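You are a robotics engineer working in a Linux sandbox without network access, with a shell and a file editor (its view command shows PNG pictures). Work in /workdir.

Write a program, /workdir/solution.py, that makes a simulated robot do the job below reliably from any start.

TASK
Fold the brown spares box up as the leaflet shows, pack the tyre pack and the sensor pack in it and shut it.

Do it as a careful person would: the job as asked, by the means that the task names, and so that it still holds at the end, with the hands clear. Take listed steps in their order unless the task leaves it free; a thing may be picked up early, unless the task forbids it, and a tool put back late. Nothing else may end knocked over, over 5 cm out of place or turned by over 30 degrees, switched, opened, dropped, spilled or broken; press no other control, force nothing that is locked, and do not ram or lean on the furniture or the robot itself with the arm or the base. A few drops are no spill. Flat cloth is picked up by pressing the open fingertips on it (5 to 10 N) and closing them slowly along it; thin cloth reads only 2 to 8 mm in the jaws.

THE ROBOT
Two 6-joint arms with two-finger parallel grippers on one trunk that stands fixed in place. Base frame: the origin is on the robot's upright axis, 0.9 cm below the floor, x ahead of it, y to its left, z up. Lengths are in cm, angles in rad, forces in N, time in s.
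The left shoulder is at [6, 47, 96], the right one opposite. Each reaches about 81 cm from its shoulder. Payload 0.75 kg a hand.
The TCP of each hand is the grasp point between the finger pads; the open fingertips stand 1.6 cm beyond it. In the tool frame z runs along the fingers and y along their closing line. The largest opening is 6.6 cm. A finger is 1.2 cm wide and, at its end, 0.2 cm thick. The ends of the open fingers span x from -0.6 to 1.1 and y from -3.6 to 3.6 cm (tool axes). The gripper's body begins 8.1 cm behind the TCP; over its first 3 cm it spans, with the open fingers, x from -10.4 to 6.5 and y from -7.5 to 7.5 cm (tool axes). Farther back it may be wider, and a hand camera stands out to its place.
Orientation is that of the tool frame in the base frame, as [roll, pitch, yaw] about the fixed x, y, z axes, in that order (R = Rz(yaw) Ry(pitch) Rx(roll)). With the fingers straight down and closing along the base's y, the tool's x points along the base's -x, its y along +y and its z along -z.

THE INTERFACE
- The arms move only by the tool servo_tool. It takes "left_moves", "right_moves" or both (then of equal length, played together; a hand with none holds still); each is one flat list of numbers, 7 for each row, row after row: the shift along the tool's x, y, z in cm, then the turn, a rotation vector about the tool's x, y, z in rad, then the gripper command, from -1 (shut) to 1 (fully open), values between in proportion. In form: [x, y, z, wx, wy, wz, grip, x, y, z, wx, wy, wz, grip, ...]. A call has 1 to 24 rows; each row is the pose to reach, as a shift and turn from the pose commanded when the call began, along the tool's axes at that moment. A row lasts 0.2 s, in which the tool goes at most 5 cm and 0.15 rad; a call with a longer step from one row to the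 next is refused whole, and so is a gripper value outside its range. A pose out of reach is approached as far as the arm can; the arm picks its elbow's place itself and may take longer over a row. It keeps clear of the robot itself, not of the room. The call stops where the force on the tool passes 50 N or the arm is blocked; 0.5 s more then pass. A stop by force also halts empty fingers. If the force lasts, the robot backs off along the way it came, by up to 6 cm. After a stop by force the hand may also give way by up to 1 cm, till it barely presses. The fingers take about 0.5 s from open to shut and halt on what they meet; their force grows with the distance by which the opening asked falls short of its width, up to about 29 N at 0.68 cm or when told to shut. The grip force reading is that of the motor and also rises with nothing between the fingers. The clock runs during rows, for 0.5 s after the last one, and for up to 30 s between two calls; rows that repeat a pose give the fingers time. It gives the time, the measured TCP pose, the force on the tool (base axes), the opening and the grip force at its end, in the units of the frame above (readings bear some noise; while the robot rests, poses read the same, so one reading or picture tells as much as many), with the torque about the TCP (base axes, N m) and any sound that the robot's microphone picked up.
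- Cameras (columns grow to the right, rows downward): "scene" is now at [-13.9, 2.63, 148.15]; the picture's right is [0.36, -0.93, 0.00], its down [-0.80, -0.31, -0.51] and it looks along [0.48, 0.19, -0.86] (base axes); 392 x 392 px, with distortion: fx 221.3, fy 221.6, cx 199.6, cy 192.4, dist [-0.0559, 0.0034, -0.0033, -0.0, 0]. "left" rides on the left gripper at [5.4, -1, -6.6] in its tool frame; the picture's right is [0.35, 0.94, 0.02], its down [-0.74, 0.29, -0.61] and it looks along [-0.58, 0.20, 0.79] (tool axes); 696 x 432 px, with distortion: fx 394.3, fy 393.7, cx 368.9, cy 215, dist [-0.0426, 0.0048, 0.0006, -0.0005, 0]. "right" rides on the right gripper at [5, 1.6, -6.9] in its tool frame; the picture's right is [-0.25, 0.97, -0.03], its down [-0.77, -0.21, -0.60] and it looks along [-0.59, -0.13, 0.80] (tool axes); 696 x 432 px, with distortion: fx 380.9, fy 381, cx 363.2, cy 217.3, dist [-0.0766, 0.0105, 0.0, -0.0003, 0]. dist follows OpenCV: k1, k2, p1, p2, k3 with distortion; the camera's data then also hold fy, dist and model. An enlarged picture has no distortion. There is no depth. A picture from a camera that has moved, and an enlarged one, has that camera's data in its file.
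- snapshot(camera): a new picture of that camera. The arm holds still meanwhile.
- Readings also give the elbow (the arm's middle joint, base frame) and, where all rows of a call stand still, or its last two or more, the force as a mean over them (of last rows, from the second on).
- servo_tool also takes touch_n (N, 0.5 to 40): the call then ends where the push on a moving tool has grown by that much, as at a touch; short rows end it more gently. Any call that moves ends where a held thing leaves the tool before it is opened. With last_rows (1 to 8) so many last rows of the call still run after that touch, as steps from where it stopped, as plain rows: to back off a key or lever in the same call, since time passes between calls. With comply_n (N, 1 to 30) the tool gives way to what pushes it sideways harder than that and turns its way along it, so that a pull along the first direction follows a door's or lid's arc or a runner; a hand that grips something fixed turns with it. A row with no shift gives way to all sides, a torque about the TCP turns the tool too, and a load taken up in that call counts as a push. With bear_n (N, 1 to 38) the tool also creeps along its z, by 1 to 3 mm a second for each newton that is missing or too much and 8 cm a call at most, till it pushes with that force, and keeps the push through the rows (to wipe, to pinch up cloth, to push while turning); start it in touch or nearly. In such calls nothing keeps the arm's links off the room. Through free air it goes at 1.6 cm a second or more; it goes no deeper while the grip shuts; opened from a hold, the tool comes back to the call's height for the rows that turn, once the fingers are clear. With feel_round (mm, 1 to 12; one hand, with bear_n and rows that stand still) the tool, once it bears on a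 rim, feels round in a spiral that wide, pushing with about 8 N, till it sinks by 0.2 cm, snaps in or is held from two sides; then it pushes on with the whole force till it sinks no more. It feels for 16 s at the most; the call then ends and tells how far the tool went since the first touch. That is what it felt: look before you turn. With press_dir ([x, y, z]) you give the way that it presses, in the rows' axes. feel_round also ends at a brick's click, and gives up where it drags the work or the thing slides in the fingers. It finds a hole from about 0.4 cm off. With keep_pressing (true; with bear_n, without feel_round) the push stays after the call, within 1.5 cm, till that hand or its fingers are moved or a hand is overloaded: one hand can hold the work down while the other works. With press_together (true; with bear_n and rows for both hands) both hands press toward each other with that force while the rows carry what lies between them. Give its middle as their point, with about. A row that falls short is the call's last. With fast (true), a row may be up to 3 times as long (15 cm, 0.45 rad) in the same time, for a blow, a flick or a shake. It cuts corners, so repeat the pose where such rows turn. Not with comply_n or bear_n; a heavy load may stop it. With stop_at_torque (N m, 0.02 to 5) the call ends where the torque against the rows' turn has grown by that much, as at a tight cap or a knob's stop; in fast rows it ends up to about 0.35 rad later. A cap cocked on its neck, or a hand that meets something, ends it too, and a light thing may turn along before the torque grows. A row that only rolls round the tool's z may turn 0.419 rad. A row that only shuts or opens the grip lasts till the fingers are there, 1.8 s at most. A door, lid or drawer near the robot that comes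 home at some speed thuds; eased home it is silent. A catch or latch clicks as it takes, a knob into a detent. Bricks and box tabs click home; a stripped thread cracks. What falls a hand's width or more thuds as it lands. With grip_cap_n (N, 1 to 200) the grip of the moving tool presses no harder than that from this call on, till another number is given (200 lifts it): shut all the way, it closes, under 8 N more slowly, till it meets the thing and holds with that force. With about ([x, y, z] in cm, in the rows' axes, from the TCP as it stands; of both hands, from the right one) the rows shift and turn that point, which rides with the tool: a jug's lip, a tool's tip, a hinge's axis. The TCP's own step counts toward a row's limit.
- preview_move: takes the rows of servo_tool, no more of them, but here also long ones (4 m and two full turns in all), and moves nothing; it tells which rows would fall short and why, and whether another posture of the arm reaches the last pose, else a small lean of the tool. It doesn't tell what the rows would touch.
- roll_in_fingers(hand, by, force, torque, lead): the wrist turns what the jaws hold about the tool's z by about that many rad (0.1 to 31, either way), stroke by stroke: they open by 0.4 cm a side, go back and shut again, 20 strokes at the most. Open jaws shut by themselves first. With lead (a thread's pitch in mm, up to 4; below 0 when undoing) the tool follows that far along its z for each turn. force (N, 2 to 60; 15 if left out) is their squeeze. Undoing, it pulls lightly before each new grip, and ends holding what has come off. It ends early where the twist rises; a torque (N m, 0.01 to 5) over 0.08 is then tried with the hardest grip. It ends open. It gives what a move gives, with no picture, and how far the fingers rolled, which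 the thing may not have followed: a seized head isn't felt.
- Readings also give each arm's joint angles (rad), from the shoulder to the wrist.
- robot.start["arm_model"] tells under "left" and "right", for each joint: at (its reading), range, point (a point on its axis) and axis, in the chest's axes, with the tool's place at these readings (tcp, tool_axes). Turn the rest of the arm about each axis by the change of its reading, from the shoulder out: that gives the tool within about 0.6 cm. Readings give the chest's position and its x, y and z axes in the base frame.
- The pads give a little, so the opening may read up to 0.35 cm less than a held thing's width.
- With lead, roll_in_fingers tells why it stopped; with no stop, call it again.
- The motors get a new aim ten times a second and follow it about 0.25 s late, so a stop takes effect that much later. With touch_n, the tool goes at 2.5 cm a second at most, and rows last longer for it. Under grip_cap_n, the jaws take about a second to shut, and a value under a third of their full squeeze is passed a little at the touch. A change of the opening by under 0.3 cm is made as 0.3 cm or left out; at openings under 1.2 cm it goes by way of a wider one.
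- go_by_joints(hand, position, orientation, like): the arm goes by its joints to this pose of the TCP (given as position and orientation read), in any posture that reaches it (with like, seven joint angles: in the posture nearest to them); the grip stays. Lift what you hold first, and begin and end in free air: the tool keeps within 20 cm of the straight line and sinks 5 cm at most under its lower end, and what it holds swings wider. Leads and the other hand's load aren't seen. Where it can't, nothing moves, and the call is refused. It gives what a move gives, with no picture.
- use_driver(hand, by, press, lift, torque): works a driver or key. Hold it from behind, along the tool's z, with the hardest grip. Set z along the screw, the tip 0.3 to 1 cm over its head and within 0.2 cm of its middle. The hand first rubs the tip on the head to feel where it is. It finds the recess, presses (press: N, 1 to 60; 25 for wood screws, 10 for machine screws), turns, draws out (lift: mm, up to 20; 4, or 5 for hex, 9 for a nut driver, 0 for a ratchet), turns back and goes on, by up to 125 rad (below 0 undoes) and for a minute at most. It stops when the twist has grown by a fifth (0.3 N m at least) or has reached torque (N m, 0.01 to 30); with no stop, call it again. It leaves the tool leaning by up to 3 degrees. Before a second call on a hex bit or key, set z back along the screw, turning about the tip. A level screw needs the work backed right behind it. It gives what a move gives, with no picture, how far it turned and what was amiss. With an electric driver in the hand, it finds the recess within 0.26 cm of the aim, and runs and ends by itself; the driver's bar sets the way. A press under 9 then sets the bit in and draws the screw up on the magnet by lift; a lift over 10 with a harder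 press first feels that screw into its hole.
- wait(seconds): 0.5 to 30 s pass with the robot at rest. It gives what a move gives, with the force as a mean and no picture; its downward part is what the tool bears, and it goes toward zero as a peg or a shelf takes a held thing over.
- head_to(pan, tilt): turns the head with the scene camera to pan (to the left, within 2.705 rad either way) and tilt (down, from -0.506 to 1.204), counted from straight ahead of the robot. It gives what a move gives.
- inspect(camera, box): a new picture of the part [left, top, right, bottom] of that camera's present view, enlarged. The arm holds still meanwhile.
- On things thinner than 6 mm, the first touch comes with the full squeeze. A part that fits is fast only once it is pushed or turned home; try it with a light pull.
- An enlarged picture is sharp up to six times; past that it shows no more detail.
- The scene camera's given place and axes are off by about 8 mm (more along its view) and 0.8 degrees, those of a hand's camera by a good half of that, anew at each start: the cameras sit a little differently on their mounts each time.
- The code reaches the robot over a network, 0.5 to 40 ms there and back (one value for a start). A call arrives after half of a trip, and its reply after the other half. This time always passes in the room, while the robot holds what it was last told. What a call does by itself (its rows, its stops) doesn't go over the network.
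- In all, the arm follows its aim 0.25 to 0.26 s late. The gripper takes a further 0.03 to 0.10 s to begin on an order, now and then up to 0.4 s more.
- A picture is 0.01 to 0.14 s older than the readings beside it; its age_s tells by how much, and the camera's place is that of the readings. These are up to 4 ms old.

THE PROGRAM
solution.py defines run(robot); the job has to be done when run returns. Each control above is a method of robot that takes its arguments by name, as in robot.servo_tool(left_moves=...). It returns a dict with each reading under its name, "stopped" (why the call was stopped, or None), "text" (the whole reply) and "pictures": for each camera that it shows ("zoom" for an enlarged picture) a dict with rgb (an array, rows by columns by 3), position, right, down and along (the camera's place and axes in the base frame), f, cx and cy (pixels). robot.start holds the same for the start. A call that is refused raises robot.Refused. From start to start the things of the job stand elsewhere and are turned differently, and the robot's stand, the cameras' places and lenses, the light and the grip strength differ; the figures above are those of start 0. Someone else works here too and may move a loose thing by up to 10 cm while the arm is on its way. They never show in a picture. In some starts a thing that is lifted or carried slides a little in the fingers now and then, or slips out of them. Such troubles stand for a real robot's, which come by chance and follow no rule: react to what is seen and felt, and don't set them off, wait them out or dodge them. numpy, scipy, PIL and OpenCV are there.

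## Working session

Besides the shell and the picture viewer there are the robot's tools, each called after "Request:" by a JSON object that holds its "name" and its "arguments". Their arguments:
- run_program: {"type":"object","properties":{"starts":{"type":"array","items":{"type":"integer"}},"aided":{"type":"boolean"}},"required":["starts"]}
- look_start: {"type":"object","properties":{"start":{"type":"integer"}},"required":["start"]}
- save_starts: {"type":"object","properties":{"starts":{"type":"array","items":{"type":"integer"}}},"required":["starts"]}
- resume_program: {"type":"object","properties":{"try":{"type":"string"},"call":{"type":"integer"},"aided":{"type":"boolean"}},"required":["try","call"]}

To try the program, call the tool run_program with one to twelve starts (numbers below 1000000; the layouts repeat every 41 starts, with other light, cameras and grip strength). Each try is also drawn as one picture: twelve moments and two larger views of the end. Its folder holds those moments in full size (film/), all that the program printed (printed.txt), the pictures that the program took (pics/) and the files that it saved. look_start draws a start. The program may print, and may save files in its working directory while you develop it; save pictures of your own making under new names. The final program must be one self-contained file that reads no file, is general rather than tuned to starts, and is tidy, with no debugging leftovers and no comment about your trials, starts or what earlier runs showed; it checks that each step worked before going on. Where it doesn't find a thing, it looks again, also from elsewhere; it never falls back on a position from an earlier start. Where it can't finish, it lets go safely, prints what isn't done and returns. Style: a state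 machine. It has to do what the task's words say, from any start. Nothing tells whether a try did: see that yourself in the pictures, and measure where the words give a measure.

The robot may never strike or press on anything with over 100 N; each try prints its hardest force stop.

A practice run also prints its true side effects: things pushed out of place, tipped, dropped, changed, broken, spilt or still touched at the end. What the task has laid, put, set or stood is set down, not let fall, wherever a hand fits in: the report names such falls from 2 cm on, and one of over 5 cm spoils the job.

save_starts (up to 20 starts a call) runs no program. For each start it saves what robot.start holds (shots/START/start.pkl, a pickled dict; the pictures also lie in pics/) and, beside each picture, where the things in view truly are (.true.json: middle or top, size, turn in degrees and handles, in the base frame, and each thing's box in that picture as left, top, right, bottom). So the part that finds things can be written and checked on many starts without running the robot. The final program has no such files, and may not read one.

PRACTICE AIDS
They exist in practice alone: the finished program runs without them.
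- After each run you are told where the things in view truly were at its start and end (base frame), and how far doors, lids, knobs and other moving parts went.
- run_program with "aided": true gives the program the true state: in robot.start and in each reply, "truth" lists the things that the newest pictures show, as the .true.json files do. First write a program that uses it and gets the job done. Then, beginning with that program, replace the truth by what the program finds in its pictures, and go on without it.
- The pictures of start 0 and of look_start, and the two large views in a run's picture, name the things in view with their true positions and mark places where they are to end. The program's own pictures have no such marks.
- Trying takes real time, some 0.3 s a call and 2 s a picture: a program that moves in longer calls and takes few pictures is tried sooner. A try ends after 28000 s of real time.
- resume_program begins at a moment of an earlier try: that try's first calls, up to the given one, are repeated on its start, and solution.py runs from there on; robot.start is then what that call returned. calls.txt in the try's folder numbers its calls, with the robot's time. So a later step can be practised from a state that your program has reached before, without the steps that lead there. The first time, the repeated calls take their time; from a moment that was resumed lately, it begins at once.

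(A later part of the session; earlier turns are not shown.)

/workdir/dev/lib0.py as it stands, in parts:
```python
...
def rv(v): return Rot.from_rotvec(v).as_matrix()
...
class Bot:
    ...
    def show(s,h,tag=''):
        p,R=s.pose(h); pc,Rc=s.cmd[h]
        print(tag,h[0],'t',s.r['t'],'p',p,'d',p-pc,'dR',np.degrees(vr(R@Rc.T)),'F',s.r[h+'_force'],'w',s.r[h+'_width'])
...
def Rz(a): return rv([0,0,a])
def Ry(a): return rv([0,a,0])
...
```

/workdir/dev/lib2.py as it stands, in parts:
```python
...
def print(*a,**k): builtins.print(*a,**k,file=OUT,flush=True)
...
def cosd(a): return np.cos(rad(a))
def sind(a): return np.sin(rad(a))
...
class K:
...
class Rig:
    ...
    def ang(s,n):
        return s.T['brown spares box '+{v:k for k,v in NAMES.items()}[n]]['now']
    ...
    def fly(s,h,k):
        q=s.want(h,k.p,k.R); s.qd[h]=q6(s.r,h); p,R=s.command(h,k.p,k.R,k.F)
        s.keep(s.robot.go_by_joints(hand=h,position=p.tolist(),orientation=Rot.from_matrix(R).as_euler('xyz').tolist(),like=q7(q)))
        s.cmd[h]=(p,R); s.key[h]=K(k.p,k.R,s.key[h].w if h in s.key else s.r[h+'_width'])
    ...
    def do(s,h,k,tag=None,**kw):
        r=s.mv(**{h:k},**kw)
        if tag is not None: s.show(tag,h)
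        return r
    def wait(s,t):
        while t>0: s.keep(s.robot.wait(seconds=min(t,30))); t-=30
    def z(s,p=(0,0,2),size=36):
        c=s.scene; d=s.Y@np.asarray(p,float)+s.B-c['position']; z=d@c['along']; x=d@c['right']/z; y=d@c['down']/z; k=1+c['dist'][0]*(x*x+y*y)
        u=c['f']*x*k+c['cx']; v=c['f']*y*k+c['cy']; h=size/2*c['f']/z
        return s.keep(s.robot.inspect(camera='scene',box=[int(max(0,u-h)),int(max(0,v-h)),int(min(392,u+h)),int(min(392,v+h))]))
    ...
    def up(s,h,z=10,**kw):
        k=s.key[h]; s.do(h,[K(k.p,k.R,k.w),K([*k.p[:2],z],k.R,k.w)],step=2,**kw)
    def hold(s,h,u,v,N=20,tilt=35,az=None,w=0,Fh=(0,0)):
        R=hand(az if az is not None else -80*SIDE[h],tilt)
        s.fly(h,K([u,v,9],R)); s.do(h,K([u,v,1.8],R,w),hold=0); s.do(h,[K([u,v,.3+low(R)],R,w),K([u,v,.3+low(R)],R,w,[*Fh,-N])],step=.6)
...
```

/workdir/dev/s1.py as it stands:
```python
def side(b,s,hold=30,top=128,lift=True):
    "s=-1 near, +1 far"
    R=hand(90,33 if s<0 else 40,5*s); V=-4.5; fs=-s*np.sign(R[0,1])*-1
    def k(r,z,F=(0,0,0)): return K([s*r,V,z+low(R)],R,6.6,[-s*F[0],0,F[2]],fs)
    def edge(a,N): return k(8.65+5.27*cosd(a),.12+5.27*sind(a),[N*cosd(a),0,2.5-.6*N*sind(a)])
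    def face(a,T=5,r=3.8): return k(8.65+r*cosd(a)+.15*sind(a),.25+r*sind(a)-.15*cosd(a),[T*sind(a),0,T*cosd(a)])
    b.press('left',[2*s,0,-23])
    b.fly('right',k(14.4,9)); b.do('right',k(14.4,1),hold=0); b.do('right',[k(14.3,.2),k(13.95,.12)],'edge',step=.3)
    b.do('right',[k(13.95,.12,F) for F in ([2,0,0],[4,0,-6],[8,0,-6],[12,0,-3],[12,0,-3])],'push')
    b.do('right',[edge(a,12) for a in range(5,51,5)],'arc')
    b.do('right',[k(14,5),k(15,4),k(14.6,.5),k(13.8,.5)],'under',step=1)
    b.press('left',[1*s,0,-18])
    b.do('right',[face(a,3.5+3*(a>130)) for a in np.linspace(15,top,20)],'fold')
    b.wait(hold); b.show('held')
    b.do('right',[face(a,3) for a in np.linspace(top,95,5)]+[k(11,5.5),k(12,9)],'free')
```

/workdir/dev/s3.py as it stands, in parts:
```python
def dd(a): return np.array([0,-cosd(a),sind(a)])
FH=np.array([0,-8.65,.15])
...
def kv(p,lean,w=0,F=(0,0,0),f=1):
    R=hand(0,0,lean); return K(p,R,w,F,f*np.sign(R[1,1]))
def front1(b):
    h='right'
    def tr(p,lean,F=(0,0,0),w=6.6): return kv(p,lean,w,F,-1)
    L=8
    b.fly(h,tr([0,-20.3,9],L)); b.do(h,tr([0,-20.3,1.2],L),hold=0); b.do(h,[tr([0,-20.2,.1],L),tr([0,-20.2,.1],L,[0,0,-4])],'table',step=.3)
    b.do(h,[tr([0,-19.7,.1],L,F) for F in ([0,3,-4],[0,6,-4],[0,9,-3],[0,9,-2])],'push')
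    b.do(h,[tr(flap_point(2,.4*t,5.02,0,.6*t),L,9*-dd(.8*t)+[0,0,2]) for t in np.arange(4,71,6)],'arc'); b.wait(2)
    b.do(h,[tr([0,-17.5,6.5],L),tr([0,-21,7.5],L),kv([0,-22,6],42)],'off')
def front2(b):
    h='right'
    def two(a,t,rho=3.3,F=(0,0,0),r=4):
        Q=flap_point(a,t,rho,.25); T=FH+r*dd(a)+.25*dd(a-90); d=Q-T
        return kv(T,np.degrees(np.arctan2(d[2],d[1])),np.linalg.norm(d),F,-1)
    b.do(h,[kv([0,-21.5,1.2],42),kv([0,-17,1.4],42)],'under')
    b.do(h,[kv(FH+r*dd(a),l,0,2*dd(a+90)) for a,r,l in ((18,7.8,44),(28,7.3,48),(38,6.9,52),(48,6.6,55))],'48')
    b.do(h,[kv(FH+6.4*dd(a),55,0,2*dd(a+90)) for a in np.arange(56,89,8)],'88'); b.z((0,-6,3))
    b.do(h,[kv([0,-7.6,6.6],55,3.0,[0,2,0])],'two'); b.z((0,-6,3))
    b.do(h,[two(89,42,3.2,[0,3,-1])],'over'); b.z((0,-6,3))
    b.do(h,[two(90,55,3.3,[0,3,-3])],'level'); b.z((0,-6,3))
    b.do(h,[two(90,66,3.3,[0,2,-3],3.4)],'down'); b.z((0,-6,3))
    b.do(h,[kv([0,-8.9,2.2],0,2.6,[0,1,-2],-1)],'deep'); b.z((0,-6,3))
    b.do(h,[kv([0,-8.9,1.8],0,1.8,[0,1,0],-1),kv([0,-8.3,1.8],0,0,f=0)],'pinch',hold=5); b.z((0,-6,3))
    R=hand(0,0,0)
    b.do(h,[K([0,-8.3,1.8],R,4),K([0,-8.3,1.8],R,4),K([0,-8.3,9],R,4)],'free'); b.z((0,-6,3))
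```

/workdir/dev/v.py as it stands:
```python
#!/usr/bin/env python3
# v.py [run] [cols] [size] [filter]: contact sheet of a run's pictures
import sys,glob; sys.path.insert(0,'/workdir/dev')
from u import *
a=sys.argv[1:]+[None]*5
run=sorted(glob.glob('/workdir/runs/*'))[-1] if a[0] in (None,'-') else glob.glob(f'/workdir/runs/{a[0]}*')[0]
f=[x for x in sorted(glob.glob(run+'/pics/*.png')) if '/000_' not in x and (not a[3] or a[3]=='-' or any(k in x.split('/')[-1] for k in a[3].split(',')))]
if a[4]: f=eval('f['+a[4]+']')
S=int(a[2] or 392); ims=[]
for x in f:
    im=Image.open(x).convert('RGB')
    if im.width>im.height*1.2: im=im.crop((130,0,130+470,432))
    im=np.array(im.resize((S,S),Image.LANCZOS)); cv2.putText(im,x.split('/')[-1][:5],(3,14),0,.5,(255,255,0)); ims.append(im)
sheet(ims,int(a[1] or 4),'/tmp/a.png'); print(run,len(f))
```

Request:
{"name": "run_program", "arguments": {"starts": [18], "aided": true}}

```text
start 18: the program ran to its end; ended at 187 s after 94 calls; force stops 0; side effects: none; picture: runs/026_start18/film.png
truly, at the start (base frame, cm): brown spares box middle [39.9, 3.4, 74.7], turned 6.0 degrees; tyre pack middle [34.4, -36.0, 75.5], turned -93.0 degrees; brown spares box inside top [39.8, 3.5, 74.9], turned 6.0 degrees; sensor pack middle [40.4, -24.4, 75.4], turned 104.0 degrees; brown spares box back wall middle [38.7, 14.6, 74.7], turned to -0.0 degrees (shut 90.0, open 0.0); brown spares box left side middle [28.6, 2.2, 74.7], turned to 0.0 degrees (shut 90.0, open 0.0); brown spares box left back ear middle [27.5, 13.4, 74.7], turned to 0.0 degrees (shut 90.0, open 0.0); brown spares box right side middle [51.1, 4.5, 74.7], turned to -0.0 degrees (shut 90.0, open 0.0); brown spares box front wall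 middle [41.0, -7.9, 74.7], turned to -0.0 degrees (shut 90.0, open 0.0); brown spares box left front ear middle [29.8, -9.0, 74.7], turned to -0.0 degrees (shut 90.0, open 0.0); brown spares box right back ear middle [49.9, 15.7, 74.7], turned to 0.0 degrees (shut 90.0, open 0.0); brown spares box lid middle [37.6, 25.4, 74.7], turned to 0.0 degrees (shut 90.0, open 0.0); brown spares box left lid wing middle [27.4, 24.7, 74.7], turned to 0.0 degrees (shut 90.0, open 0.0); brown spares box wall top middle [41.3, -10.9, 74.7], turned to -0.0 degrees (shut 90.0, open 0.0); brown spares box inner wall middle [41.6, -13.8, 74.7], turned to -0.0 degrees (shut 90.0, open 0.0); brown spares box right front ear middle [52.2, -6.7, 74.7], turned to -0.0 degrees (shut 90.0, open 0.0)
truly, at the end (base frame, cm): brown spares box middle [39.8, 3.4, 74.7], turned 4.0 degrees; tyre pack middle [34.4, -36.0, 75.5], turned -93.0 degrees; brown spares box inside top [39.8, 3.5, 74.9], turned 4.0 degrees; sensor pack middle [40.4, -24.4, 75.4], turned 104.0 degrees; brown spares box inner wall middle [40.8, -10.0, 80.7], turned to 49.4 degrees (shut 90.0, open 0.0); brown spares box wall top middle [40.8, -9.9, 77.9], turned to 10.1 degrees (shut 90.0, open 0.0); brown spares box front wall middle [40.6, -7.5, 76.2], turned to 33.5 degrees (shut 90.0, open 0.0); brown spares box left front ear middle [34.1, -5.5, 78.0], turned to 88.7 degrees (shut 90.0, open 0.0); brown spares box left back ear middle [32.8, 11.2, 78.0], turned to 88.3 degrees (shut 90.0, open 0.0); brown spares box right front ear middle [50.5, -6.5, 77.7], turned to 37.9 degrees (shut 90.0, open 0.0); brown spares box left side middle [30.6, 2.6, 77.3], turned to 76.8 degrees (shut 90.0, open 0.0); brown spares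 box back wall middle [38.9, 14.6, 74.7], turned to 0.0 degrees (shut 90.0, open 0.0); brown spares box right side middle [50.7, 4.2, 76.1], turned to 32.6 degrees (shut 90.0, open 0.0); brown spares box right back ear middle [49.6, 15.4, 76.4], turned to 6.6 degrees (shut 90.0, open 0.0); brown spares box lid middle [38.1, 25.4, 74.7], turned to -0.0 degrees (shut 90.0, open 0.0); brown spares box right lid wing middle [48.3, 26.6, 74.7], turned to 0.0 degrees (shut 90.0, open 0.0)
truly, parts that move: brown spares box back wall turns from 90 (shut) to 0 (open) degrees: -0 at the start, -5.4 to 0.5 on the way, 0 at the end; brown spares box left side turns from 90 (shut) to 0 (open) degrees: 0 at the start, 0 to 143.8 on the way, 76.8 at the end; brown spares box left back ear turns from 90 (shut) to 0 (open) degrees: 0 at the start, -21.2 to 155 on the way, 88.3 at the end; brown spares box right side turns from 90 (shut) to 0 (open) degrees: -0 at the start, -0 to 139.5 on the way, 32.6 at the end; brown spares box front wall turns from 90 (shut) to 0 (open) degrees: -0 at the start, -2.2 to 69.9 on the way, 33.5 at the end; brown spares box left front ear turns from 90 (shut) to 0 (open) degrees: -0 at the start, -21.3 to 155.6 on the way, 88.7 at the end; brown spares box right back ear turns from 90 (shut) to 0 (open) degrees: 0 at the start, -10 to 22.3 on the way, 6.6 at the end; brown spares box lid turns from 90 (shut) to 0 (open) degrees: 0 at the start, -0.3 to 4.1 on the way, -0 at the end
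```

```bash
cd /workdir/dev && ./o; python3 v.py - 4 330
```

```text
#8 t12 edge  r p[-10.7  -4.5   0.7] e[-0.1  0.   0.1] w6.60  |box [-0.1  0.   0.1] 0 0
#9 t14 push  r p[-10.6  -4.5   0.6] e[ 0.1 -0.  -0. ] w6.60  |box [0.  0.  0.1] 0 0
#10 t17 arc  r p[-9.1 -4.7  4.1] e[-0.4 -0.2 -0.6] w6.60 LS=42 |box [ 0.1 -0.   0.1] 0 0
#11 t20 under  r p[-10.7  -4.5   1.1] e[-0.2 -0.   0. ] w6.60 LS=17 |box [ 0.1 -0.   0.1] 0 0
#13 t25 fold  r p[-1.9 -4.4  3.4] e[0.2 0.1 0.6] w6.60 LS=141 LFE=-12 LBE=-12 |box [0.1 0.2 0.1] 1 0
#14 t38 held  LS=144 LFE=-21 LBE=-21 |box [0.1 0.2 0.1] 1 0
#15 t41 free  r p[-8.7 -4.5  9.4] e[ 0.   0.  -0.2] w6.60 LS=86 LFE=-9 LBE=-9 |box [0.1 0.2 0.1] 1 0
#19 t47 edge  r p[10.9 -4.6  0.9] e[ 0.3 -0.1  0.2] w6.60 LS=86 LFE=-9 LBE=-9 |box [0.1 0.2 0.1] 1 0
#20 t49 push  r p[10.8 -4.6  0.7] e[ 0.1 -0.1  0. ] w6.60 LS=86 LFE=-9 LBE=-9 |box [0.1 0.2 0.1] 0 0
#21 t52 arc  r p[ 8.8 -4.7  4.8] e[ 0.1 -0.2  0.1] w6.60 RS=50 LS=86 LFE=-9 LBE=-9 |box [0.1 0.2 0.1] 0 0
#22 t54 under  r p[10.4 -4.6  0.8] e[-0.1 -0.1 -0.3] w6.60 RS=21 LS=86 LFE=-9 LBE=-9 |box [0.1 0.2 0.1] 0 0
#24 t60 fold  r p[ 2.7 -4.7  3.4] e[ 0.5 -0.2  0.5] w6.60 RS=138 LS=86 RFE=-7 LFE=-9 RBE=-7 LBE=-9 |box [-0.1  0.1  0.1] 0 0
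#25 t73 held  RS=140 LS=86 RFE=-10 LFE=-9 RBE=-10 LBE=-9 |box [-0.1  0.1  0.1] -1 0
#26 t75 free  r p[ 8.5 -4.4  9.6] e[-0.2  0.1  0. ] w6.60 RS=83 LS=86 RFE=-1 LFE=-9 RBE=-1 LBE=-9 |box [-0.1  0.1  0.1] -1 0
#28 t78 sides  RS=83 LS=86 RFE=-1 LFE=-9 RBE=-1 LBE=-9 |box [0.  0.  0.1] 0 0
#35 t89 90  l p[-4.9  8.6  3. ] e[-0.2 -0.2  0. ] w0.00 RS=83 LS=85 RFE=-1 LFE=-9 RBE=-1 LBE=94 |box [ 0.1 -0.   0.1] -1 0
#36 t91 top  l p[-7.1  4.8  2.7] e[-0.8 -0.1 -0.1] w0.00 RS=83 LS=77 RFE=-1 LFE=-9 RBE=-1 LBE=155 |box [ 0.1 -0.   0.1] -1 0
#38 t97 free  l p[-5.2  5.6  8.9] e[ 0.4  0.2 -0.1] w0.00 RS=83 LS=77 RFE=-1 LFE=-9 RBE=-1 LBE=88 |box [ 0.1 -0.   0.1] -1 0
#41 t102 90  l p[ 7.1 11.3  3. ] e[2.5 2.5 0. ] w0.00 RS=106 LS=77 RFE=-1 LFE=-9 RBE=22 LBE=88 FW=1 BW=-5 LID=4 |box [ 0.1 -0.   0.3] -1 1
#42 t104 top  l p[9.7 7.7 3.4] e[3.4 2.7 0.6] w0.00 RS=95 LS=77 RFE=-1 LFE=-9 RBE=21 LBE=88 FW=1 |box [ 0.3 -0.2  0.1] -2 0
#44 t110 free  l p[5.4 5.3 8.6] e[-0.2 -0.1 -0.4] w0.00 RS=83 LS=77 RFE=-1 LFE=-9 RBE=7 LBE=88 FW=1 |box [ 0.1 -0.1  0.1] -1 0
#52 t123 90  r p[-4.7 -8.4  3.2] e[-0.1  0.4  0.3] w0.00 RS=83 LS=86 RFE=-1 LFE=94 RBE=7 LBE=88 FW=1 |box [ 0.1 -0.   0.1] -1 0
#53 t125 top  r p[-7.1 -4.5  2.8] e[-0.9  0.4 -0.1] w0.00 RS=83 LS=77 RFE=-1 LFE=156 RBE=7 LBE=88 FW=1 |box [ 0.1 -0.   0.1] -1 0
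#55 t131 free  r p[-5.3 -5.6  8.8] e[ 0.3 -0.2 -0.2] w0.00 RS=83 LS=77 RFE=-1 LFE=89 RBE=7 LBE=88 FW=1 |box [ 0.1 -0.   0.1] -1 0
#58 t137 90  r p[  7.1 -11.7   3. ] e[ 2.5 -2.9  0.1] w0.00 RS=100 LS=77 RFE=21 LFE=89 RBE=7 LBE=88 FW=-2 WT=2 BW=0 |box [-0.2 -0.2  0.2] -2 1
#59 t139 top  r p[ 8.6 -6.9  3.6] e[ 2.4 -2.   0.8] w0.00 RS=101 LS=77 RFE=15 LFE=89 RBE=7 LBE=88 FW=-1 WT=1 |box [-0.2 -0.1  0.2] -2 0
#61 t144 free  r p[ 5.3 -5.1  8.7] e[-0.3  0.3 -0.3] w0.00 RS=83 LS=77 RFE=6 LFE=89 RBE=7 LBE=88 WT=1 |box [-0.2 -0.1  0.1] -2 0
#63 t146 ears  RS=83 LS=77 RFE=6 LFE=89 RBE=7 LBE=88 WT=1 |box [-0.2 -0.1  0.1] -2 0
#70 t157 table  r p[ -0.2 -17.    0.3] e[-0.2 -0.  -0.3] w6.60 RS=83 LS=77 RFE=6 LFE=89 RBE=7 LBE=88 WT=1 |box [-0.2 -0.1  0.1] -2 0
#71 t159 push  r p[ -0.2 -16.5   0.4] e[-0.2 -0.1 -0.2] w6.60 RS=83 LS=77 RFE=6 LFE=89 RBE=7 LBE=88 FW=0 WT=1 |box [-0.2 -0.1  0.1] -2 0
#72 t162 arc  r p[ -0.1 -12.7   5.7] e[-0.1  0.1 -0.2] w6.60 RS=78 LS=77 RFE=7 LFE=89 RBE=7 LBE=88 FW=2 WT=24 IW=50 |box [-0.2 -0.1  0.1] -2 0
#74 t168 off  r p[ -0.  -22.    6.1] e[-0.   0.   0.1] w0.00 RS=77 LS=77 RFE=7 LFE=89 RBE=7 LBE=88 FW=0 WT=8 IW=24 |box [-0.2 -0.1  0.1] -2 0
#75 t170 under  r p[  0.3 -17.4   1.5] e[ 0.3 -0.4  0.1] w0.00 RS=77 LS=77 RFE=7 LFE=89 RBE=7 LBE=88 FW=2 WT=13 IW=33 |box [-0.2 -0.1  0.1] -2 0
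#76 t172 48  r p[  0.8 -13.7   5.2] e[ 0.8 -0.7  0.2] w0.00 RS=57 LS=77 RFE=10 LFE=89 RBE=7 LBE=88 FW=5 WT=21 IW=77 |box [-0.2 -0.1  0.1] -2 0
#77 t173 88  r p[ 1.7 -9.8  7.7] e[ 1.7 -0.9  1.1] w0.00 RS=19 LS=77 RFE=44 LFE=89 RBE=7 LBE=88 FW=39 WT=10 IW=84 |box [-0.1  0.   0.1] -2 0
#79 t174 two  r p[ 1.8 -8.1  9.2] e[1.8 0.4 3.9] w2.74 RS=16 LS=77 RFE=52 LFE=89 RBE=7 LBE=88 FW=48 WT=7 IW=86 |box [-0.1  0.   0.1] -2 0
#81 t176 over  r p[ 1.7 -6.4  9.3] e[1.7 0.7 4. ] w4.36 RS=15 LS=77 RFE=57 LFE=89 RBE=7 LBE=88 FW=52 WT=7 IW=85 |box [-0.1  0.   0.1] -2 0
#83 t178 level  r p[ 1.7 -6.3  8.3] e[1.7 0.6 3.8] w4.12 RS=14 LS=77 RFE=55 LFE=89 RBE=7 LBE=88 FW=51 WT=7 IW=87 |box [-0.1  0.   0.1] -2 0
#85 t179 down  r p[ 1.7 -6.7  8. ] e[1.7 0.5 4.3] w3.60 RS=14 LS=77 RFE=54 LFE=89 RBE=7 LBE=88 FW=50 WT=6 IW=88 |box [-0.1  0.   0.1] -2 0
#87 t180 deep  r p[ 1.7 -6.7  7.8] e[1.7 0.9 5.6] w2.74 RS=13 LS=77 RFE=58 LFE=89 RBE=7 LBE=88 FW=53 WT=6 IW=88 |box [-0.1  0.   0.1] -2 0
#89 t182 pinch  r p[ 1.8 -6.2  7.9] e[1.8 2.1 6.1] w0.00 RS=11 LS=77 RFE=74 LFE=89 RBE=7 LBE=88 FW=70 WT=5 IW=81 |box [-0.1  0.   0.1] -2 0
#91 t184 free  r p[ 0.4 -9.   8.9] e[ 0.4 -0.7 -0.1] w3.99 RS=32 LS=77 RFE=38 LFE=89 RBE=7 LBE=88 FW=34 WT=10 IW=49 |box [-0.1  0.   0.1] -2 0
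#94 t187 end  RS=33 LS=77 RFE=38 LFE=89 RBE=7 LBE=88 FW=34 WT=10 IW=49 |box [-0.1  0.   0.1] -2 0
/workdir/runs/026_start18 12
```

```bash
cd /workdir/dev && cat > s2.py <<'EOF'
def ear(b,s,e,top=148,al=85,hold=3,ht=1.2):
    h='left' if e>0 else 'right'
    n=np.array([-s*sind(al),0,cosd(al)]); H=np.array([s*(8.65+ht*cosd(al)),8.3*e,.15+ht*sind(al)]); E=np.array([0,e,0.])
    def at(a,gap=.45,T=0,r=4.4):
        m=sind(a)*E-cosd(a)*n
        R=hand(-90*e,33,-s*e*np.interp(a,[0,45,100],[15,15,0]))
        return K(H+r*(cosd(a)*E+sind(a)*n)+gap*m,R,0,-m*T)
    k=at(-18,1.2); b.fly(h,K([*k.p[:2],9],k.R)); b.do(h,k,hold=0)
    b.do(h,[at(a,.45,2.5) for a in np.arange(-10,21,10)],'20',hold=0)
    b.do(h,[at(a,.45,2.5) for a in np.arange(30,51,10)],'50',hold=0)
    b.do(h,[at(a,.45,2.5) for a in np.arange(60,91,10)],'90',hold=0)
    b.do(h,[at(a,.4,2.5) for a in np.linspace(100,top,6)],'top'); b.wait(hold)
    k=at(top-25,1); b.do(h,[k,at(95,1),K([*at(95,1).p[:2],9],k.R)],'free')
EOF
cat > r.py <<'EOF'
def run(robot):
    b=Rig(robot)
    b.fly('left',K([0,14,12],hand(-90,35)))
    b.hold('right',0,-3,15,30)
    ear(b,-1,1); ear(b,1,1)
    b.up('right'); b.fly('right',K([0,-14,12],hand(90,35)))
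    b.hold('left',0,2.3,15,38)
    ear(b,-1,-1); ear(b,1,-1)
    b.up('left'); b.z(); b.show('ears')
    b.fly('right',K([0,-20,11],hand(0,0,25))); b.hold('left',0,2.3,22,40)
    front1(b); front2(b)
    b.up('left'); b.z(); b.show('end')
EOF
./mk s1.py s2.py s3.py r.py; python3 -c "
import sys; sys.path.insert(0,'.')
from lib0 import *
rad=np.radians
def hand(az,tilt,bank=0): return Rz(rad(az))@rv([rad(bank),0,0])@Ry(np.pi-rad(tilt))
print(hand(-90,33,-15)[:,2],hand(90,33,15)[:,2])"; sed -n 26,32p ../runs/026_start18/calls.txt | cut -c1-100
```

```text
[-0.22 -0.54 -0.81] [-0.22  0.54 -0.81]
26 75.4 s servo_tool
27 77.9 s servo_tool
28 77.9 s inspect
29 79.1 s go_by_joints
30 80.4 s go_by_joints
31 81.9 s servo_tool
32 83.8 s servo_tool
```

Request:
{"name": "resume_program", "arguments": {"try": "026_start18", "call": 28, "aided": true}}

```text
start 18: the program crashed; ended at 85 s after 6 calls; force stops 0; side effects: spares box is still touched; picture: runs/027_start18/film.png
truly, at the start (base frame, cm): brown spares box middle [39.9, 3.4, 74.7], turned 6.0 degrees; tyre pack middle [34.4, -36.0, 75.5], turned -93.0 degrees; brown spares box inside top [39.8, 3.5, 74.9], turned 6.0 degrees; sensor pack middle [40.4, -24.4, 75.4], turned 104.0 degrees; brown spares box back wall middle [38.7, 14.6, 74.7], turned to -0.0 degrees (shut 90.0, open 0.0); brown spares box left side middle [28.6, 2.2, 74.7], turned to 0.0 degrees (shut 90.0, open 0.0); brown spares box left back ear middle [27.5, 13.4, 74.7], turned to 0.0 degrees (shut 90.0, open 0.0); brown spares box right side middle [51.1, 4.5, 74.7], turned to -0.0 degrees (shut 90.0, open 0.0); brown spares box front wall middle [41.0, -7.9, 74.7], turned to -0.0 degrees (shut 90.0, open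 0.0); brown spares box left front ear middle [29.8, -9.0, 74.7], turned to -0.0 degrees (shut 90.0, open 0.0); brown spares box right back ear middle [49.9, 15.7, 74.7], turned to 0.0 degrees (shut 90.0, open 0.0); brown spares box lid middle [37.6, 25.4, 74.7], turned to 0.0 degrees (shut 90.0, open 0.0); brown spares box left lid wing middle [27.4, 24.7, 74.7], turned to 0.0 degrees (shut 90.0, open 0.0); brown spares box wall top middle [41.3, -10.9, 74.7], turned to -0.0 degrees (shut 90.0, open 0.0); brown spares box inner wall middle [41.6, -13.8, 74.7], turned to -0.0 degrees (shut 90.0, open 0.0); brown spares box right front ear middle [52.2, -6.7, 74.7], turned to -0.0 degrees (shut 90.0, open 0.0)
truly, at the end (base frame, cm): brown spares box middle [39.9, 3.4, 74.7], turned 6.0 degrees; tyre pack middle [34.4, -36.0, 75.5], turned -93.0 degrees; brown spares box inside top [39.9, 3.6, 74.9], turned 6.0 degrees; sensor pack middle [40.4, -24.4, 75.4], turned 104.0 degrees; brown spares box front wall middle [41.0, -7.9, 74.7], turned to 0.0 degrees (shut 90.0, open 0.0); brown spares box left back ear middle [29.6, 13.7, 77.3], turned to -8.9 degrees (shut 90.0, open 0.0); brown spares box left side middle [31.1, 2.6, 77.4], turned to 85.5 degrees (shut 90.0, open 0.0); brown spares box right side middle [48.8, 4.3, 77.4], turned to 82.9 degrees (shut 90.0, open 0.0); brown spares box wall top middle [41.3, -10.8, 74.7], turned to -0.0 degrees (shut 90.0, open 0.0); brown spares box left front ear middle [31.7, -8.7, 77.3], turned to -8.9 degrees (shut 90.0, open 0.0); brown spares box right front ear middle [50.0, -6.9, 77.3], turned to -0.8 degrees (shut 90.0, open 0.0); brown spares box inner wall middle [41.6, -13.8, 74.7], turned to -0.0 degrees (shut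 90.0, open 0.0); brown spares box left lid wing middle [27.5, 24.8, 74.7], turned to 0.0 degrees (shut 90.0, open 0.0); brown spares box back wall middle [38.8, 14.7, 74.7], turned to 0.0 degrees (shut 90.0, open 0.0); brown spares box right back ear middle [47.8, 15.5, 77.3], turned to -0.8 degrees (shut 90.0, open 0.0); brown spares box lid middle [37.8, 25.4, 74.7], turned to -0.0 degrees (shut 90.0, open 0.0)
truly, parts that move: brown spares box back wall turns from 90 (shut) to 0 (open) degrees: -0 at the start, -0 to -0 on the way, 0 at the end; brown spares box left side turns from 90 (shut) to 0 (open) degrees: 0 at the start, 0 to 143.8 on the way, 85.5 at the end; brown spares box left back ear turns from 90 (shut) to 0 (open) degrees: 0 at the start, -21.2 to 0 on the way, -8.9 at the end; brown spares box right side turns from 90 (shut) to 0 (open) degrees: -0 at the start, -0 to 139.5 on the way, 82.9 at the end; brown spares box front wall turns from 90 (shut) to 0 (open) degrees: -0 at the start, -0 to -0 on the way, 0 at the end; brown spares box left front ear turns from 90 (shut) to 0 (open) degrees: -0 at the start, -21.3 to -0 on the way, -8.9 at the end; brown spares box right back ear turns from 90 (shut) to 0 (open) degrees: 0 at the start, -10 to 0.1 on the way, -0.8 at the end; brown spares box lid turns from 90 (shut) to 0 (open) degrees: 0 at the start, 0 to 0 on the way, -0 at the end
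Traceback (most recent call last):
  File "solution.py", line 260, in run
    ear(b,-1,1); ear(b,1,1)
    ~~~^^^^^^^^
  File "solution.py", line 219, in ear
    k=at(-18,1.2); b.fly(h,K([*k.p[:2],9],k.R)); b.do(h,k,hold=0)
                                                 ~~~~^^^^^^^^^^^^
  File "solution.py", line 180, in do
    r=s.mv(**{h:k},**kw)
  File "solution.py", line 165, in mv
    rows[h].append((*s.command(h,a.p+(b.p-a.p)*t,a.R@rv(d*t),a.F+(b.F-a.F)*t,(b.F-a.F)/m if still else None),a.w+(b.w-a.w)*t))
                     ~~~~~~~~~^^^^^^^^^^^^^^^^^^^^^^^^^^^^^^^^^^^^^^^^^^^^^^^^^^^^^^^^^^^^^^^^^^^^^^^^^^^^^^
  File "solution.py", line 148, in command
    q=s.want(h,p,R); p,R,pt,ax=fk(h,q,True); J=np.array([np.cross(ax[j],p+R@TIP-pt[j])/100 for j in range(6)])
  File "solution.py", line 145, in want
    if not okq(q,0): raise Exception(f'limit {h} {p} {q}')
                     ^^^^^^^^^^^^^^^^^^^^^^^^^^^^^^^^^^^^^
Exception: limit left [-11.25  12.11   5.06] [0.93 0.23 2.44 2.67 0.15 3.06]
```

```bash
cd /workdir/dev && ./o; python3 v.py - 4 330
```

```text
/workdir/runs/027_start18 2
```

```bash
cd /workdir/dev && sed -i 's/R=hand(-90\*e,33,-s\*e\*np.interp(a,\[0,45,100\],\[15,15,0\]))/R=hand(-90*e,35)/; s/r=4.4/r=4.7/' s2.py && ./mk s1.py s2.py s3.py r.py
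```

```text
(no output)
```

Request:
{"name": "resume_program", "arguments": {"try": "026_start18", "call": 28, "aided": true}}

```text
start 18: the program ran to its end; ended at 193 s after 75 calls; force stops 0; side effects: spares box inner is still touched; picture: runs/028_start18/film.png
truly, at the start (base frame, cm): brown spares box middle [39.9, 3.4, 74.7], turned 6.0 degrees; tyre pack middle [34.4, -36.0, 75.5], turned -93.0 degrees; brown spares box inside top [39.8, 3.5, 74.9], turned 6.0 degrees; sensor pack middle [40.4, -24.4, 75.4], turned 104.0 degrees; brown spares box back wall middle [38.7, 14.6, 74.7], turned to -0.0 degrees (shut 90.0, open 0.0); brown spares box left side middle [28.6, 2.2, 74.7], turned to 0.0 degrees (shut 90.0, open 0.0); brown spares box left back ear middle [27.5, 13.4, 74.7], turned to 0.0 degrees (shut 90.0, open 0.0); brown spares box right side middle [51.1, 4.5, 74.7], turned to -0.0 degrees (shut 90.0, open 0.0); brown spares box front wall middle [41.0, -7.9, 74.7], turned to -0.0 degrees (shut 90.0, open 0.0); brown spares box left front ear middle [29.8, -9.0, 74.7], turned to -0.0 degrees (shut 90.0, open 0.0); brown spares box right back ear middle [49.9, 15.7, 74.7], turned to 0.0 degrees (shut 90.0, open 0.0); brown spares box lid middle [37.6, 25.4, 74.7], turned to 0.0 degrees (shut 90.0, open 0.0); brown spares box left lid wing middle [27.4, 24.7, 74.7], turned to 0.0 degrees (shut 90.0, open 0.0); brown spares box wall top middle [41.3, -10.9, 74.7], turned to -0.0 degrees (shut 90.0, open 0.0); brown spares box inner wall middle [41.6, -13.8, 74.7], turned to -0.0 degrees (shut 90.0, open 0.0); brown spares box right front ear middle [52.2, -6.7, 74.7], turned to -0.0 degrees (shut 90.0,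 open 0.0)
truly, at the end (base frame, cm): brown spares box middle [39.9, 3.4, 74.7], turned 6.0 degrees; tyre pack middle [34.4, -36.0, 75.5], turned -93.0 degrees; brown spares box inside top [39.9, 3.6, 74.9], turned 6.0 degrees; sensor pack middle [40.4, -24.4, 75.4], turned 104.0 degrees; brown spares box inner wall middle [40.6, -3.6, 80.1], turned to 10.9 degrees (shut 90.0, open 0.0); brown spares box wall top middle [40.9, -6.5, 79.8], turned to 94.0 degrees (shut 90.0, open 0.0); brown spares box front wall middle [40.9, -6.0, 77.2], turned to 71.7 degrees (shut 90.0, open 0.0); brown spares box right front ear middle [46.5, -3.5, 77.4], turned to 105.7 degrees (shut 90.0, open 0.0); brown spares box left front ear middle [34.7, -4.5, 77.4], turned to 108.7 degrees (shut 90.0, open 0.0); brown spares box left back ear middle [33.4, 11.2, 77.4], turned to 88.9 degrees (shut 90.0, open 0.0); brown spares box right side middle [48.6, 4.3, 77.4], turned to 88.7 degrees (shut 90.0, open 0.0); brown spares box left side middle [31.3, 2.6, 77.4], turned to 88.5 degrees (shut 90.0, open 0.0); brown spares box back wall middle [38.8, 14.7, 74.7], turned to -0.0 degrees (shut 90.0, open 0.0); brown spares box lid middle [37.8, 25.5, 74.7], turned to -0.0 degrees (shut 90.0, open 0.0); brown spares box right lid wing middle [48.0, 26.8, 74.7], turned to 0.0 degrees (shut 90.0, open 0.0); brown spares box left lid wing middle [27.5, 24.8, 74.7], turned to 0.0 degrees (shut 90.0, open 0.0)
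truly, parts that move: brown spares box back wall turns from 90 (shut) to 0 (open) degrees: -0 at the start, -0 to -0 on the way, -0 at the end; brown spares box left side turns from 90 (shut) to 0 (open) degrees: 0 at the start, 0 to 92 on the way, 88.5 at the end; brown spares box left back ear turns from 90 (shut) to 0 (open) degrees: 0 at the start, -8.9 to 156.3 on the way, 88.9 at the end; brown spares box right side turns from 90 (shut) to 0 (open) degrees: -0 at the start, -0 to 91.9 on the way, 88.7 at the end; brown spares box front wall turns from 90 (shut) to 0 (open) degrees: -0 at the start, -0 to 79.2 on the way, 71.7 at the end; brown spares box left front ear turns from 90 (shut) to 0 (open) degrees: -0 at the start, -8.9 to 156.4 on the way, 108.7 at the end; brown spares box right back ear turns from 90 (shut) to 0 (open) degrees: 0 at the start, -0.8 to 149.2 on the way, 84.8 at the end; brown spares box lid turns from 90 (shut) to 0 (open) degrees: 0 at the start, 0 to 0 on the way, -0 at the end
```

```bash
cd /workdir/dev && ./o; python3 v.py - 4 330
```

```text
#8 t88 20  l p[-7.3 12.8  1.5] e[ 0.2 -0.1  0.1] w0.00 RS=83 LS=92 RFE=-1 LFE=-9 RBE=-1 LBE=26 |box [0.  0.  0.1] 0 0
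#9 t89 50  l p[-5.5 11.6  1.7] e[-0.  -0.1  0. ] w0.00 RS=83 LS=92 RFE=-1 LFE=-9 RBE=-1 LBE=50 |box [0.  0.  0.1] 0 0
#10 t90 90  l p[-4.2  8.4  1.9] e[-0.1 -0.3  0.1] w0.00 RS=83 LS=85 RFE=-1 LFE=-9 RBE=-1 LBE=96 |box [0.  0.  0.1] 0 0
#11 t92 top  l p[-6.8  4.1  1.5] e[-0.8 -0.4 -0.1] w0.00 RS=83 LS=75 RFE=-1 LFE=-9 RBE=-1 LBE=156 |box [0.  0.  0.1] 0 0
#13 t98 free  l p[-3.9  9.2  8.9] e[ 0.1  0.3 -0.1] w0.00 RS=83 LS=75 RFE=-1 LFE=-9 RBE=-1 LBE=89 |box [0.  0.  0.1] 0 0
#16 t103 20  l p[ 7.1 12.4  1.3] e[-0.5 -0.4 -0.2] w0.00 RS=92 LS=75 RFE=-1 LFE=-9 RBE=32 LBE=89 |box [0.  0.  0.1] 0 0
#17 t104 50  l p[ 5.  11.2  1.6] e[-0.5 -0.5 -0.1] w0.00 RS=91 LS=75 RFE=-1 LFE=-9 RBE=59 LBE=89 |box [0.  0.  0.1] 0 0
#18 t105 90  l p[3.8 8.4 1.9] e[-0.3 -0.4  0.1] w0.00 RS=83 LS=75 RFE=-1 LFE=-9 RBE=95 LBE=89 |box [0.  0.  0.1] 0 0
#19 t107 top  l p[6.2 4.5 1.9] e[0.3 0.  0.3] w0.00 RS=75 LS=75 RFE=-1 LFE=-9 RBE=149 LBE=89 |box [0.  0.  0.1] 0 0
#21 t113 free  l p[4.3 9.  8.8] e[ 0.3  0.1 -0.2] w0.00 RS=75 LS=75 RFE=-1 LFE=-9 RBE=85 LBE=89 |box [0.  0.  0.1] 0 0
#29 t125 20  r p[ -7.2 -12.9   1.6] e[ 0.3 -0.1  0.2] w0.00 RS=75 LS=89 RFE=-1 LFE=28 RBE=85 LBE=89 |box [0.  0.  0.1] 0 0
#30 t126 50  r p[ -5.2 -11.7   1.8] e[ 0.3 -0.   0.2] w0.00 RS=75 LS=89 RFE=-1 LFE=50 RBE=85 LBE=89 |box [0.  0.  0.1] 0 0
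#31 t128 90  r p[-4.3 -8.3  1.9] e[-0.2  0.5  0.1] w0.00 RS=75 LS=86 RFE=-1 LFE=94 RBE=85 LBE=89 |box [0.  0.  0.1] 0 0
#32 t130 top  r p[-6.8 -4.   1.6] e[-0.8  0.6 -0. ] w0.00 RS=75 LS=76 RFE=-1 LFE=156 RBE=85 LBE=89 |box [0.  0.  0.1] 0 0
#34 t136 free  r p[-4.  -8.9  9.1] e[ 0.  -0.   0.1] w0.00 RS=75 LS=76 RFE=-1 LFE=89 RBE=85 LBE=89 |box [0.  0.  0.1] 0 0
#37 t140 20  r p[  6.9 -12.3   1.2] e[-0.7  0.6 -0.2] w0.00 RS=90 LS=76 RFE=35 LFE=89 RBE=85 LBE=89 |box [0.  0.  0.1] 0 0
#38 t142 50  r p[  4.8 -11.    1.5] e[-0.7  0.7 -0.2] w0.00 RS=90 LS=76 RFE=61 LFE=89 RBE=85 LBE=89 |box [0.  0.  0.1] 0 0
#39 t143 90  r p[ 3.6 -8.1  2.1] e[-0.4  0.7  0.4] w0.00 RS=83 LS=76 RFE=98 LFE=89 RBE=85 LBE=89 |box [0.  0.  0.1] 0 0
#40 t145 top  r p[ 6.2 -4.4  2.1] e[0.3 0.1 0.6] w0.00 RS=75 LS=76 RFE=148 LFE=89 RBE=85 LBE=89 |box [0.  0.  0.1] 0 0
#42 t151 free  r p[ 4.2 -8.8  8.9] e[ 0.2  0.  -0.1] w0.00 RS=75 LS=76 RFE=84 LFE=89 RBE=85 LBE=89 |box [0.  0.  0.1] 0 0
#44 t153 ears  RS=75 LS=76 RFE=84 LFE=89 RBE=85 LBE=89 |box [0.  0.  0.1] 0 0
#51 t164 table  r p[ -0.  -17.    0.3] e[-0.  -0.  -0.2] w6.60 RS=75 LS=76 RFE=84 LFE=89 RBE=85 LBE=89 |box [0.  0.  0.1] 0 0
#52 t166 push  r p[ -0.1 -16.4   0.4] e[-0.1  0.1 -0.2] w6.60 RS=75 LS=76 RFE=84 LFE=89 RBE=85 LBE=89 |box [0.  0.  0.1] 0 0
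#53 t169 arc  r p[ -0.1 -12.7   5.8] e[-0.1  0.1 -0.1] w6.60 RS=75 LS=76 RFE=84 LFE=89 RBE=85 LBE=89 WT=54 IW=17 |box [0.  0.  0.1] 0 0
#55 t174 off  r p[  0.  -21.9   6.2] e[0.  0.1 0.2] w0.00 RS=75 LS=76 RFE=84 LFE=89 RBE=85 LBE=89 WT=26 IW=3 |box [0.  0.  0.1] 0 0
#56 t177 under  r p[  0.8 -17.8   1.6] e[ 0.8 -0.8  0.2] w0.00 RS=75 LS=76 RFE=84 LFE=89 RBE=85 LBE=89 WT=34 IW=7 |box [0.  0.  0.1] 0 0
#57 t178 48  r p[  0.7 -13.5   5.5] e[ 0.7 -0.4  0.4] w0.00 RS=75 LS=76 RFE=84 LFE=89 RBE=85 LBE=89 FW=24 WT=60 IW=13 |box [0.  0.  0.1] 0 0
#58 t180 88  r p[ 0.4 -9.   7.2] e[ 0.4 -0.1  0.6] w0.00 RS=75 LS=76 RFE=84 LFE=89 RBE=85 LBE=89 FW=65 WT=58 IW=12 |box [0.  0.  0.1] 0 0
#60 t181 two  r p[ 0.4 -7.8  7.2] e[0.4 0.7 1.9] w2.87 RS=76 LS=77 RFE=100 LFE=99 RBE=85 LBE=89 FW=60 WT=87 IW=12 |box [0.  0.  0.1] 0 0
#62 t183 over  r p[ 0.4 -6.1  7.2] e[0.4 1.  1.8] w4.42 RS=79 LS=80 RFE=110 LFE=110 RBE=85 LBE=89 FW=66 WT=89 IW=12 |box [0.  0.  0.1] 0 0
#64 t184 level  r p[ 0.3 -5.8  6.2] e[0.3 1.1 1.7] w4.12 RS=80 LS=80 RFE=112 LFE=112 RBE=85 LBE=89 FW=67 WT=90 IW=11 |box [0.  0.  0.1] 0 0
#66 t186 down  r p[ 0.3 -5.8  5.8] e[0.3 1.3 2.2] w3.50 RS=83 LS=83 RFE=118 LFE=117 RBE=85 LBE=89 FW=70 WT=92 IW=10 |box [0.  0.  0.1] 0 0
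#68 t187 deep  r p[ 0.3 -5.6  5.5] e[0.3 2.  3.3] w2.54 RS=89 LS=89 RFE=130 LFE=130 RBE=85 LBE=89 FW=77 WT=94 IW=9 |box [0.  0.  0.1] 0 0
#70 t189 pinch  r p[ 0.4 -6.8  5.4] e[0.4 1.5 3.6] w0.00 RS=92 LS=92 RFE=135 LFE=133 RBE=85 LBE=89 FW=79 WT=95 IW=8 |box [0.  0.  0.1] 0 0
  MSG ["right hand out of reach, approached as far as the arm can: row 1 (row 1: the arm can't take that pose from this posture; short by 0.0 cm and 0.052 rad)"]
#72 t190 free  r p[ 0.3 -6.5  5.5] e[ 0.3  1.8 -3.5] w3.96 RS=89 LS=88 RFE=106 LFE=109 RBE=85 LBE=89 FW=72 WT=94 IW=11 |box [0.  0.  0.1] 0 0
#75 t193 end  RS=89 LS=88 RFE=106 LFE=109 RBE=85 LBE=89 FW=72 WT=94 IW=11 |box [0.  0.  0.1] 0 0
/workdir/runs/028_start18 12
```

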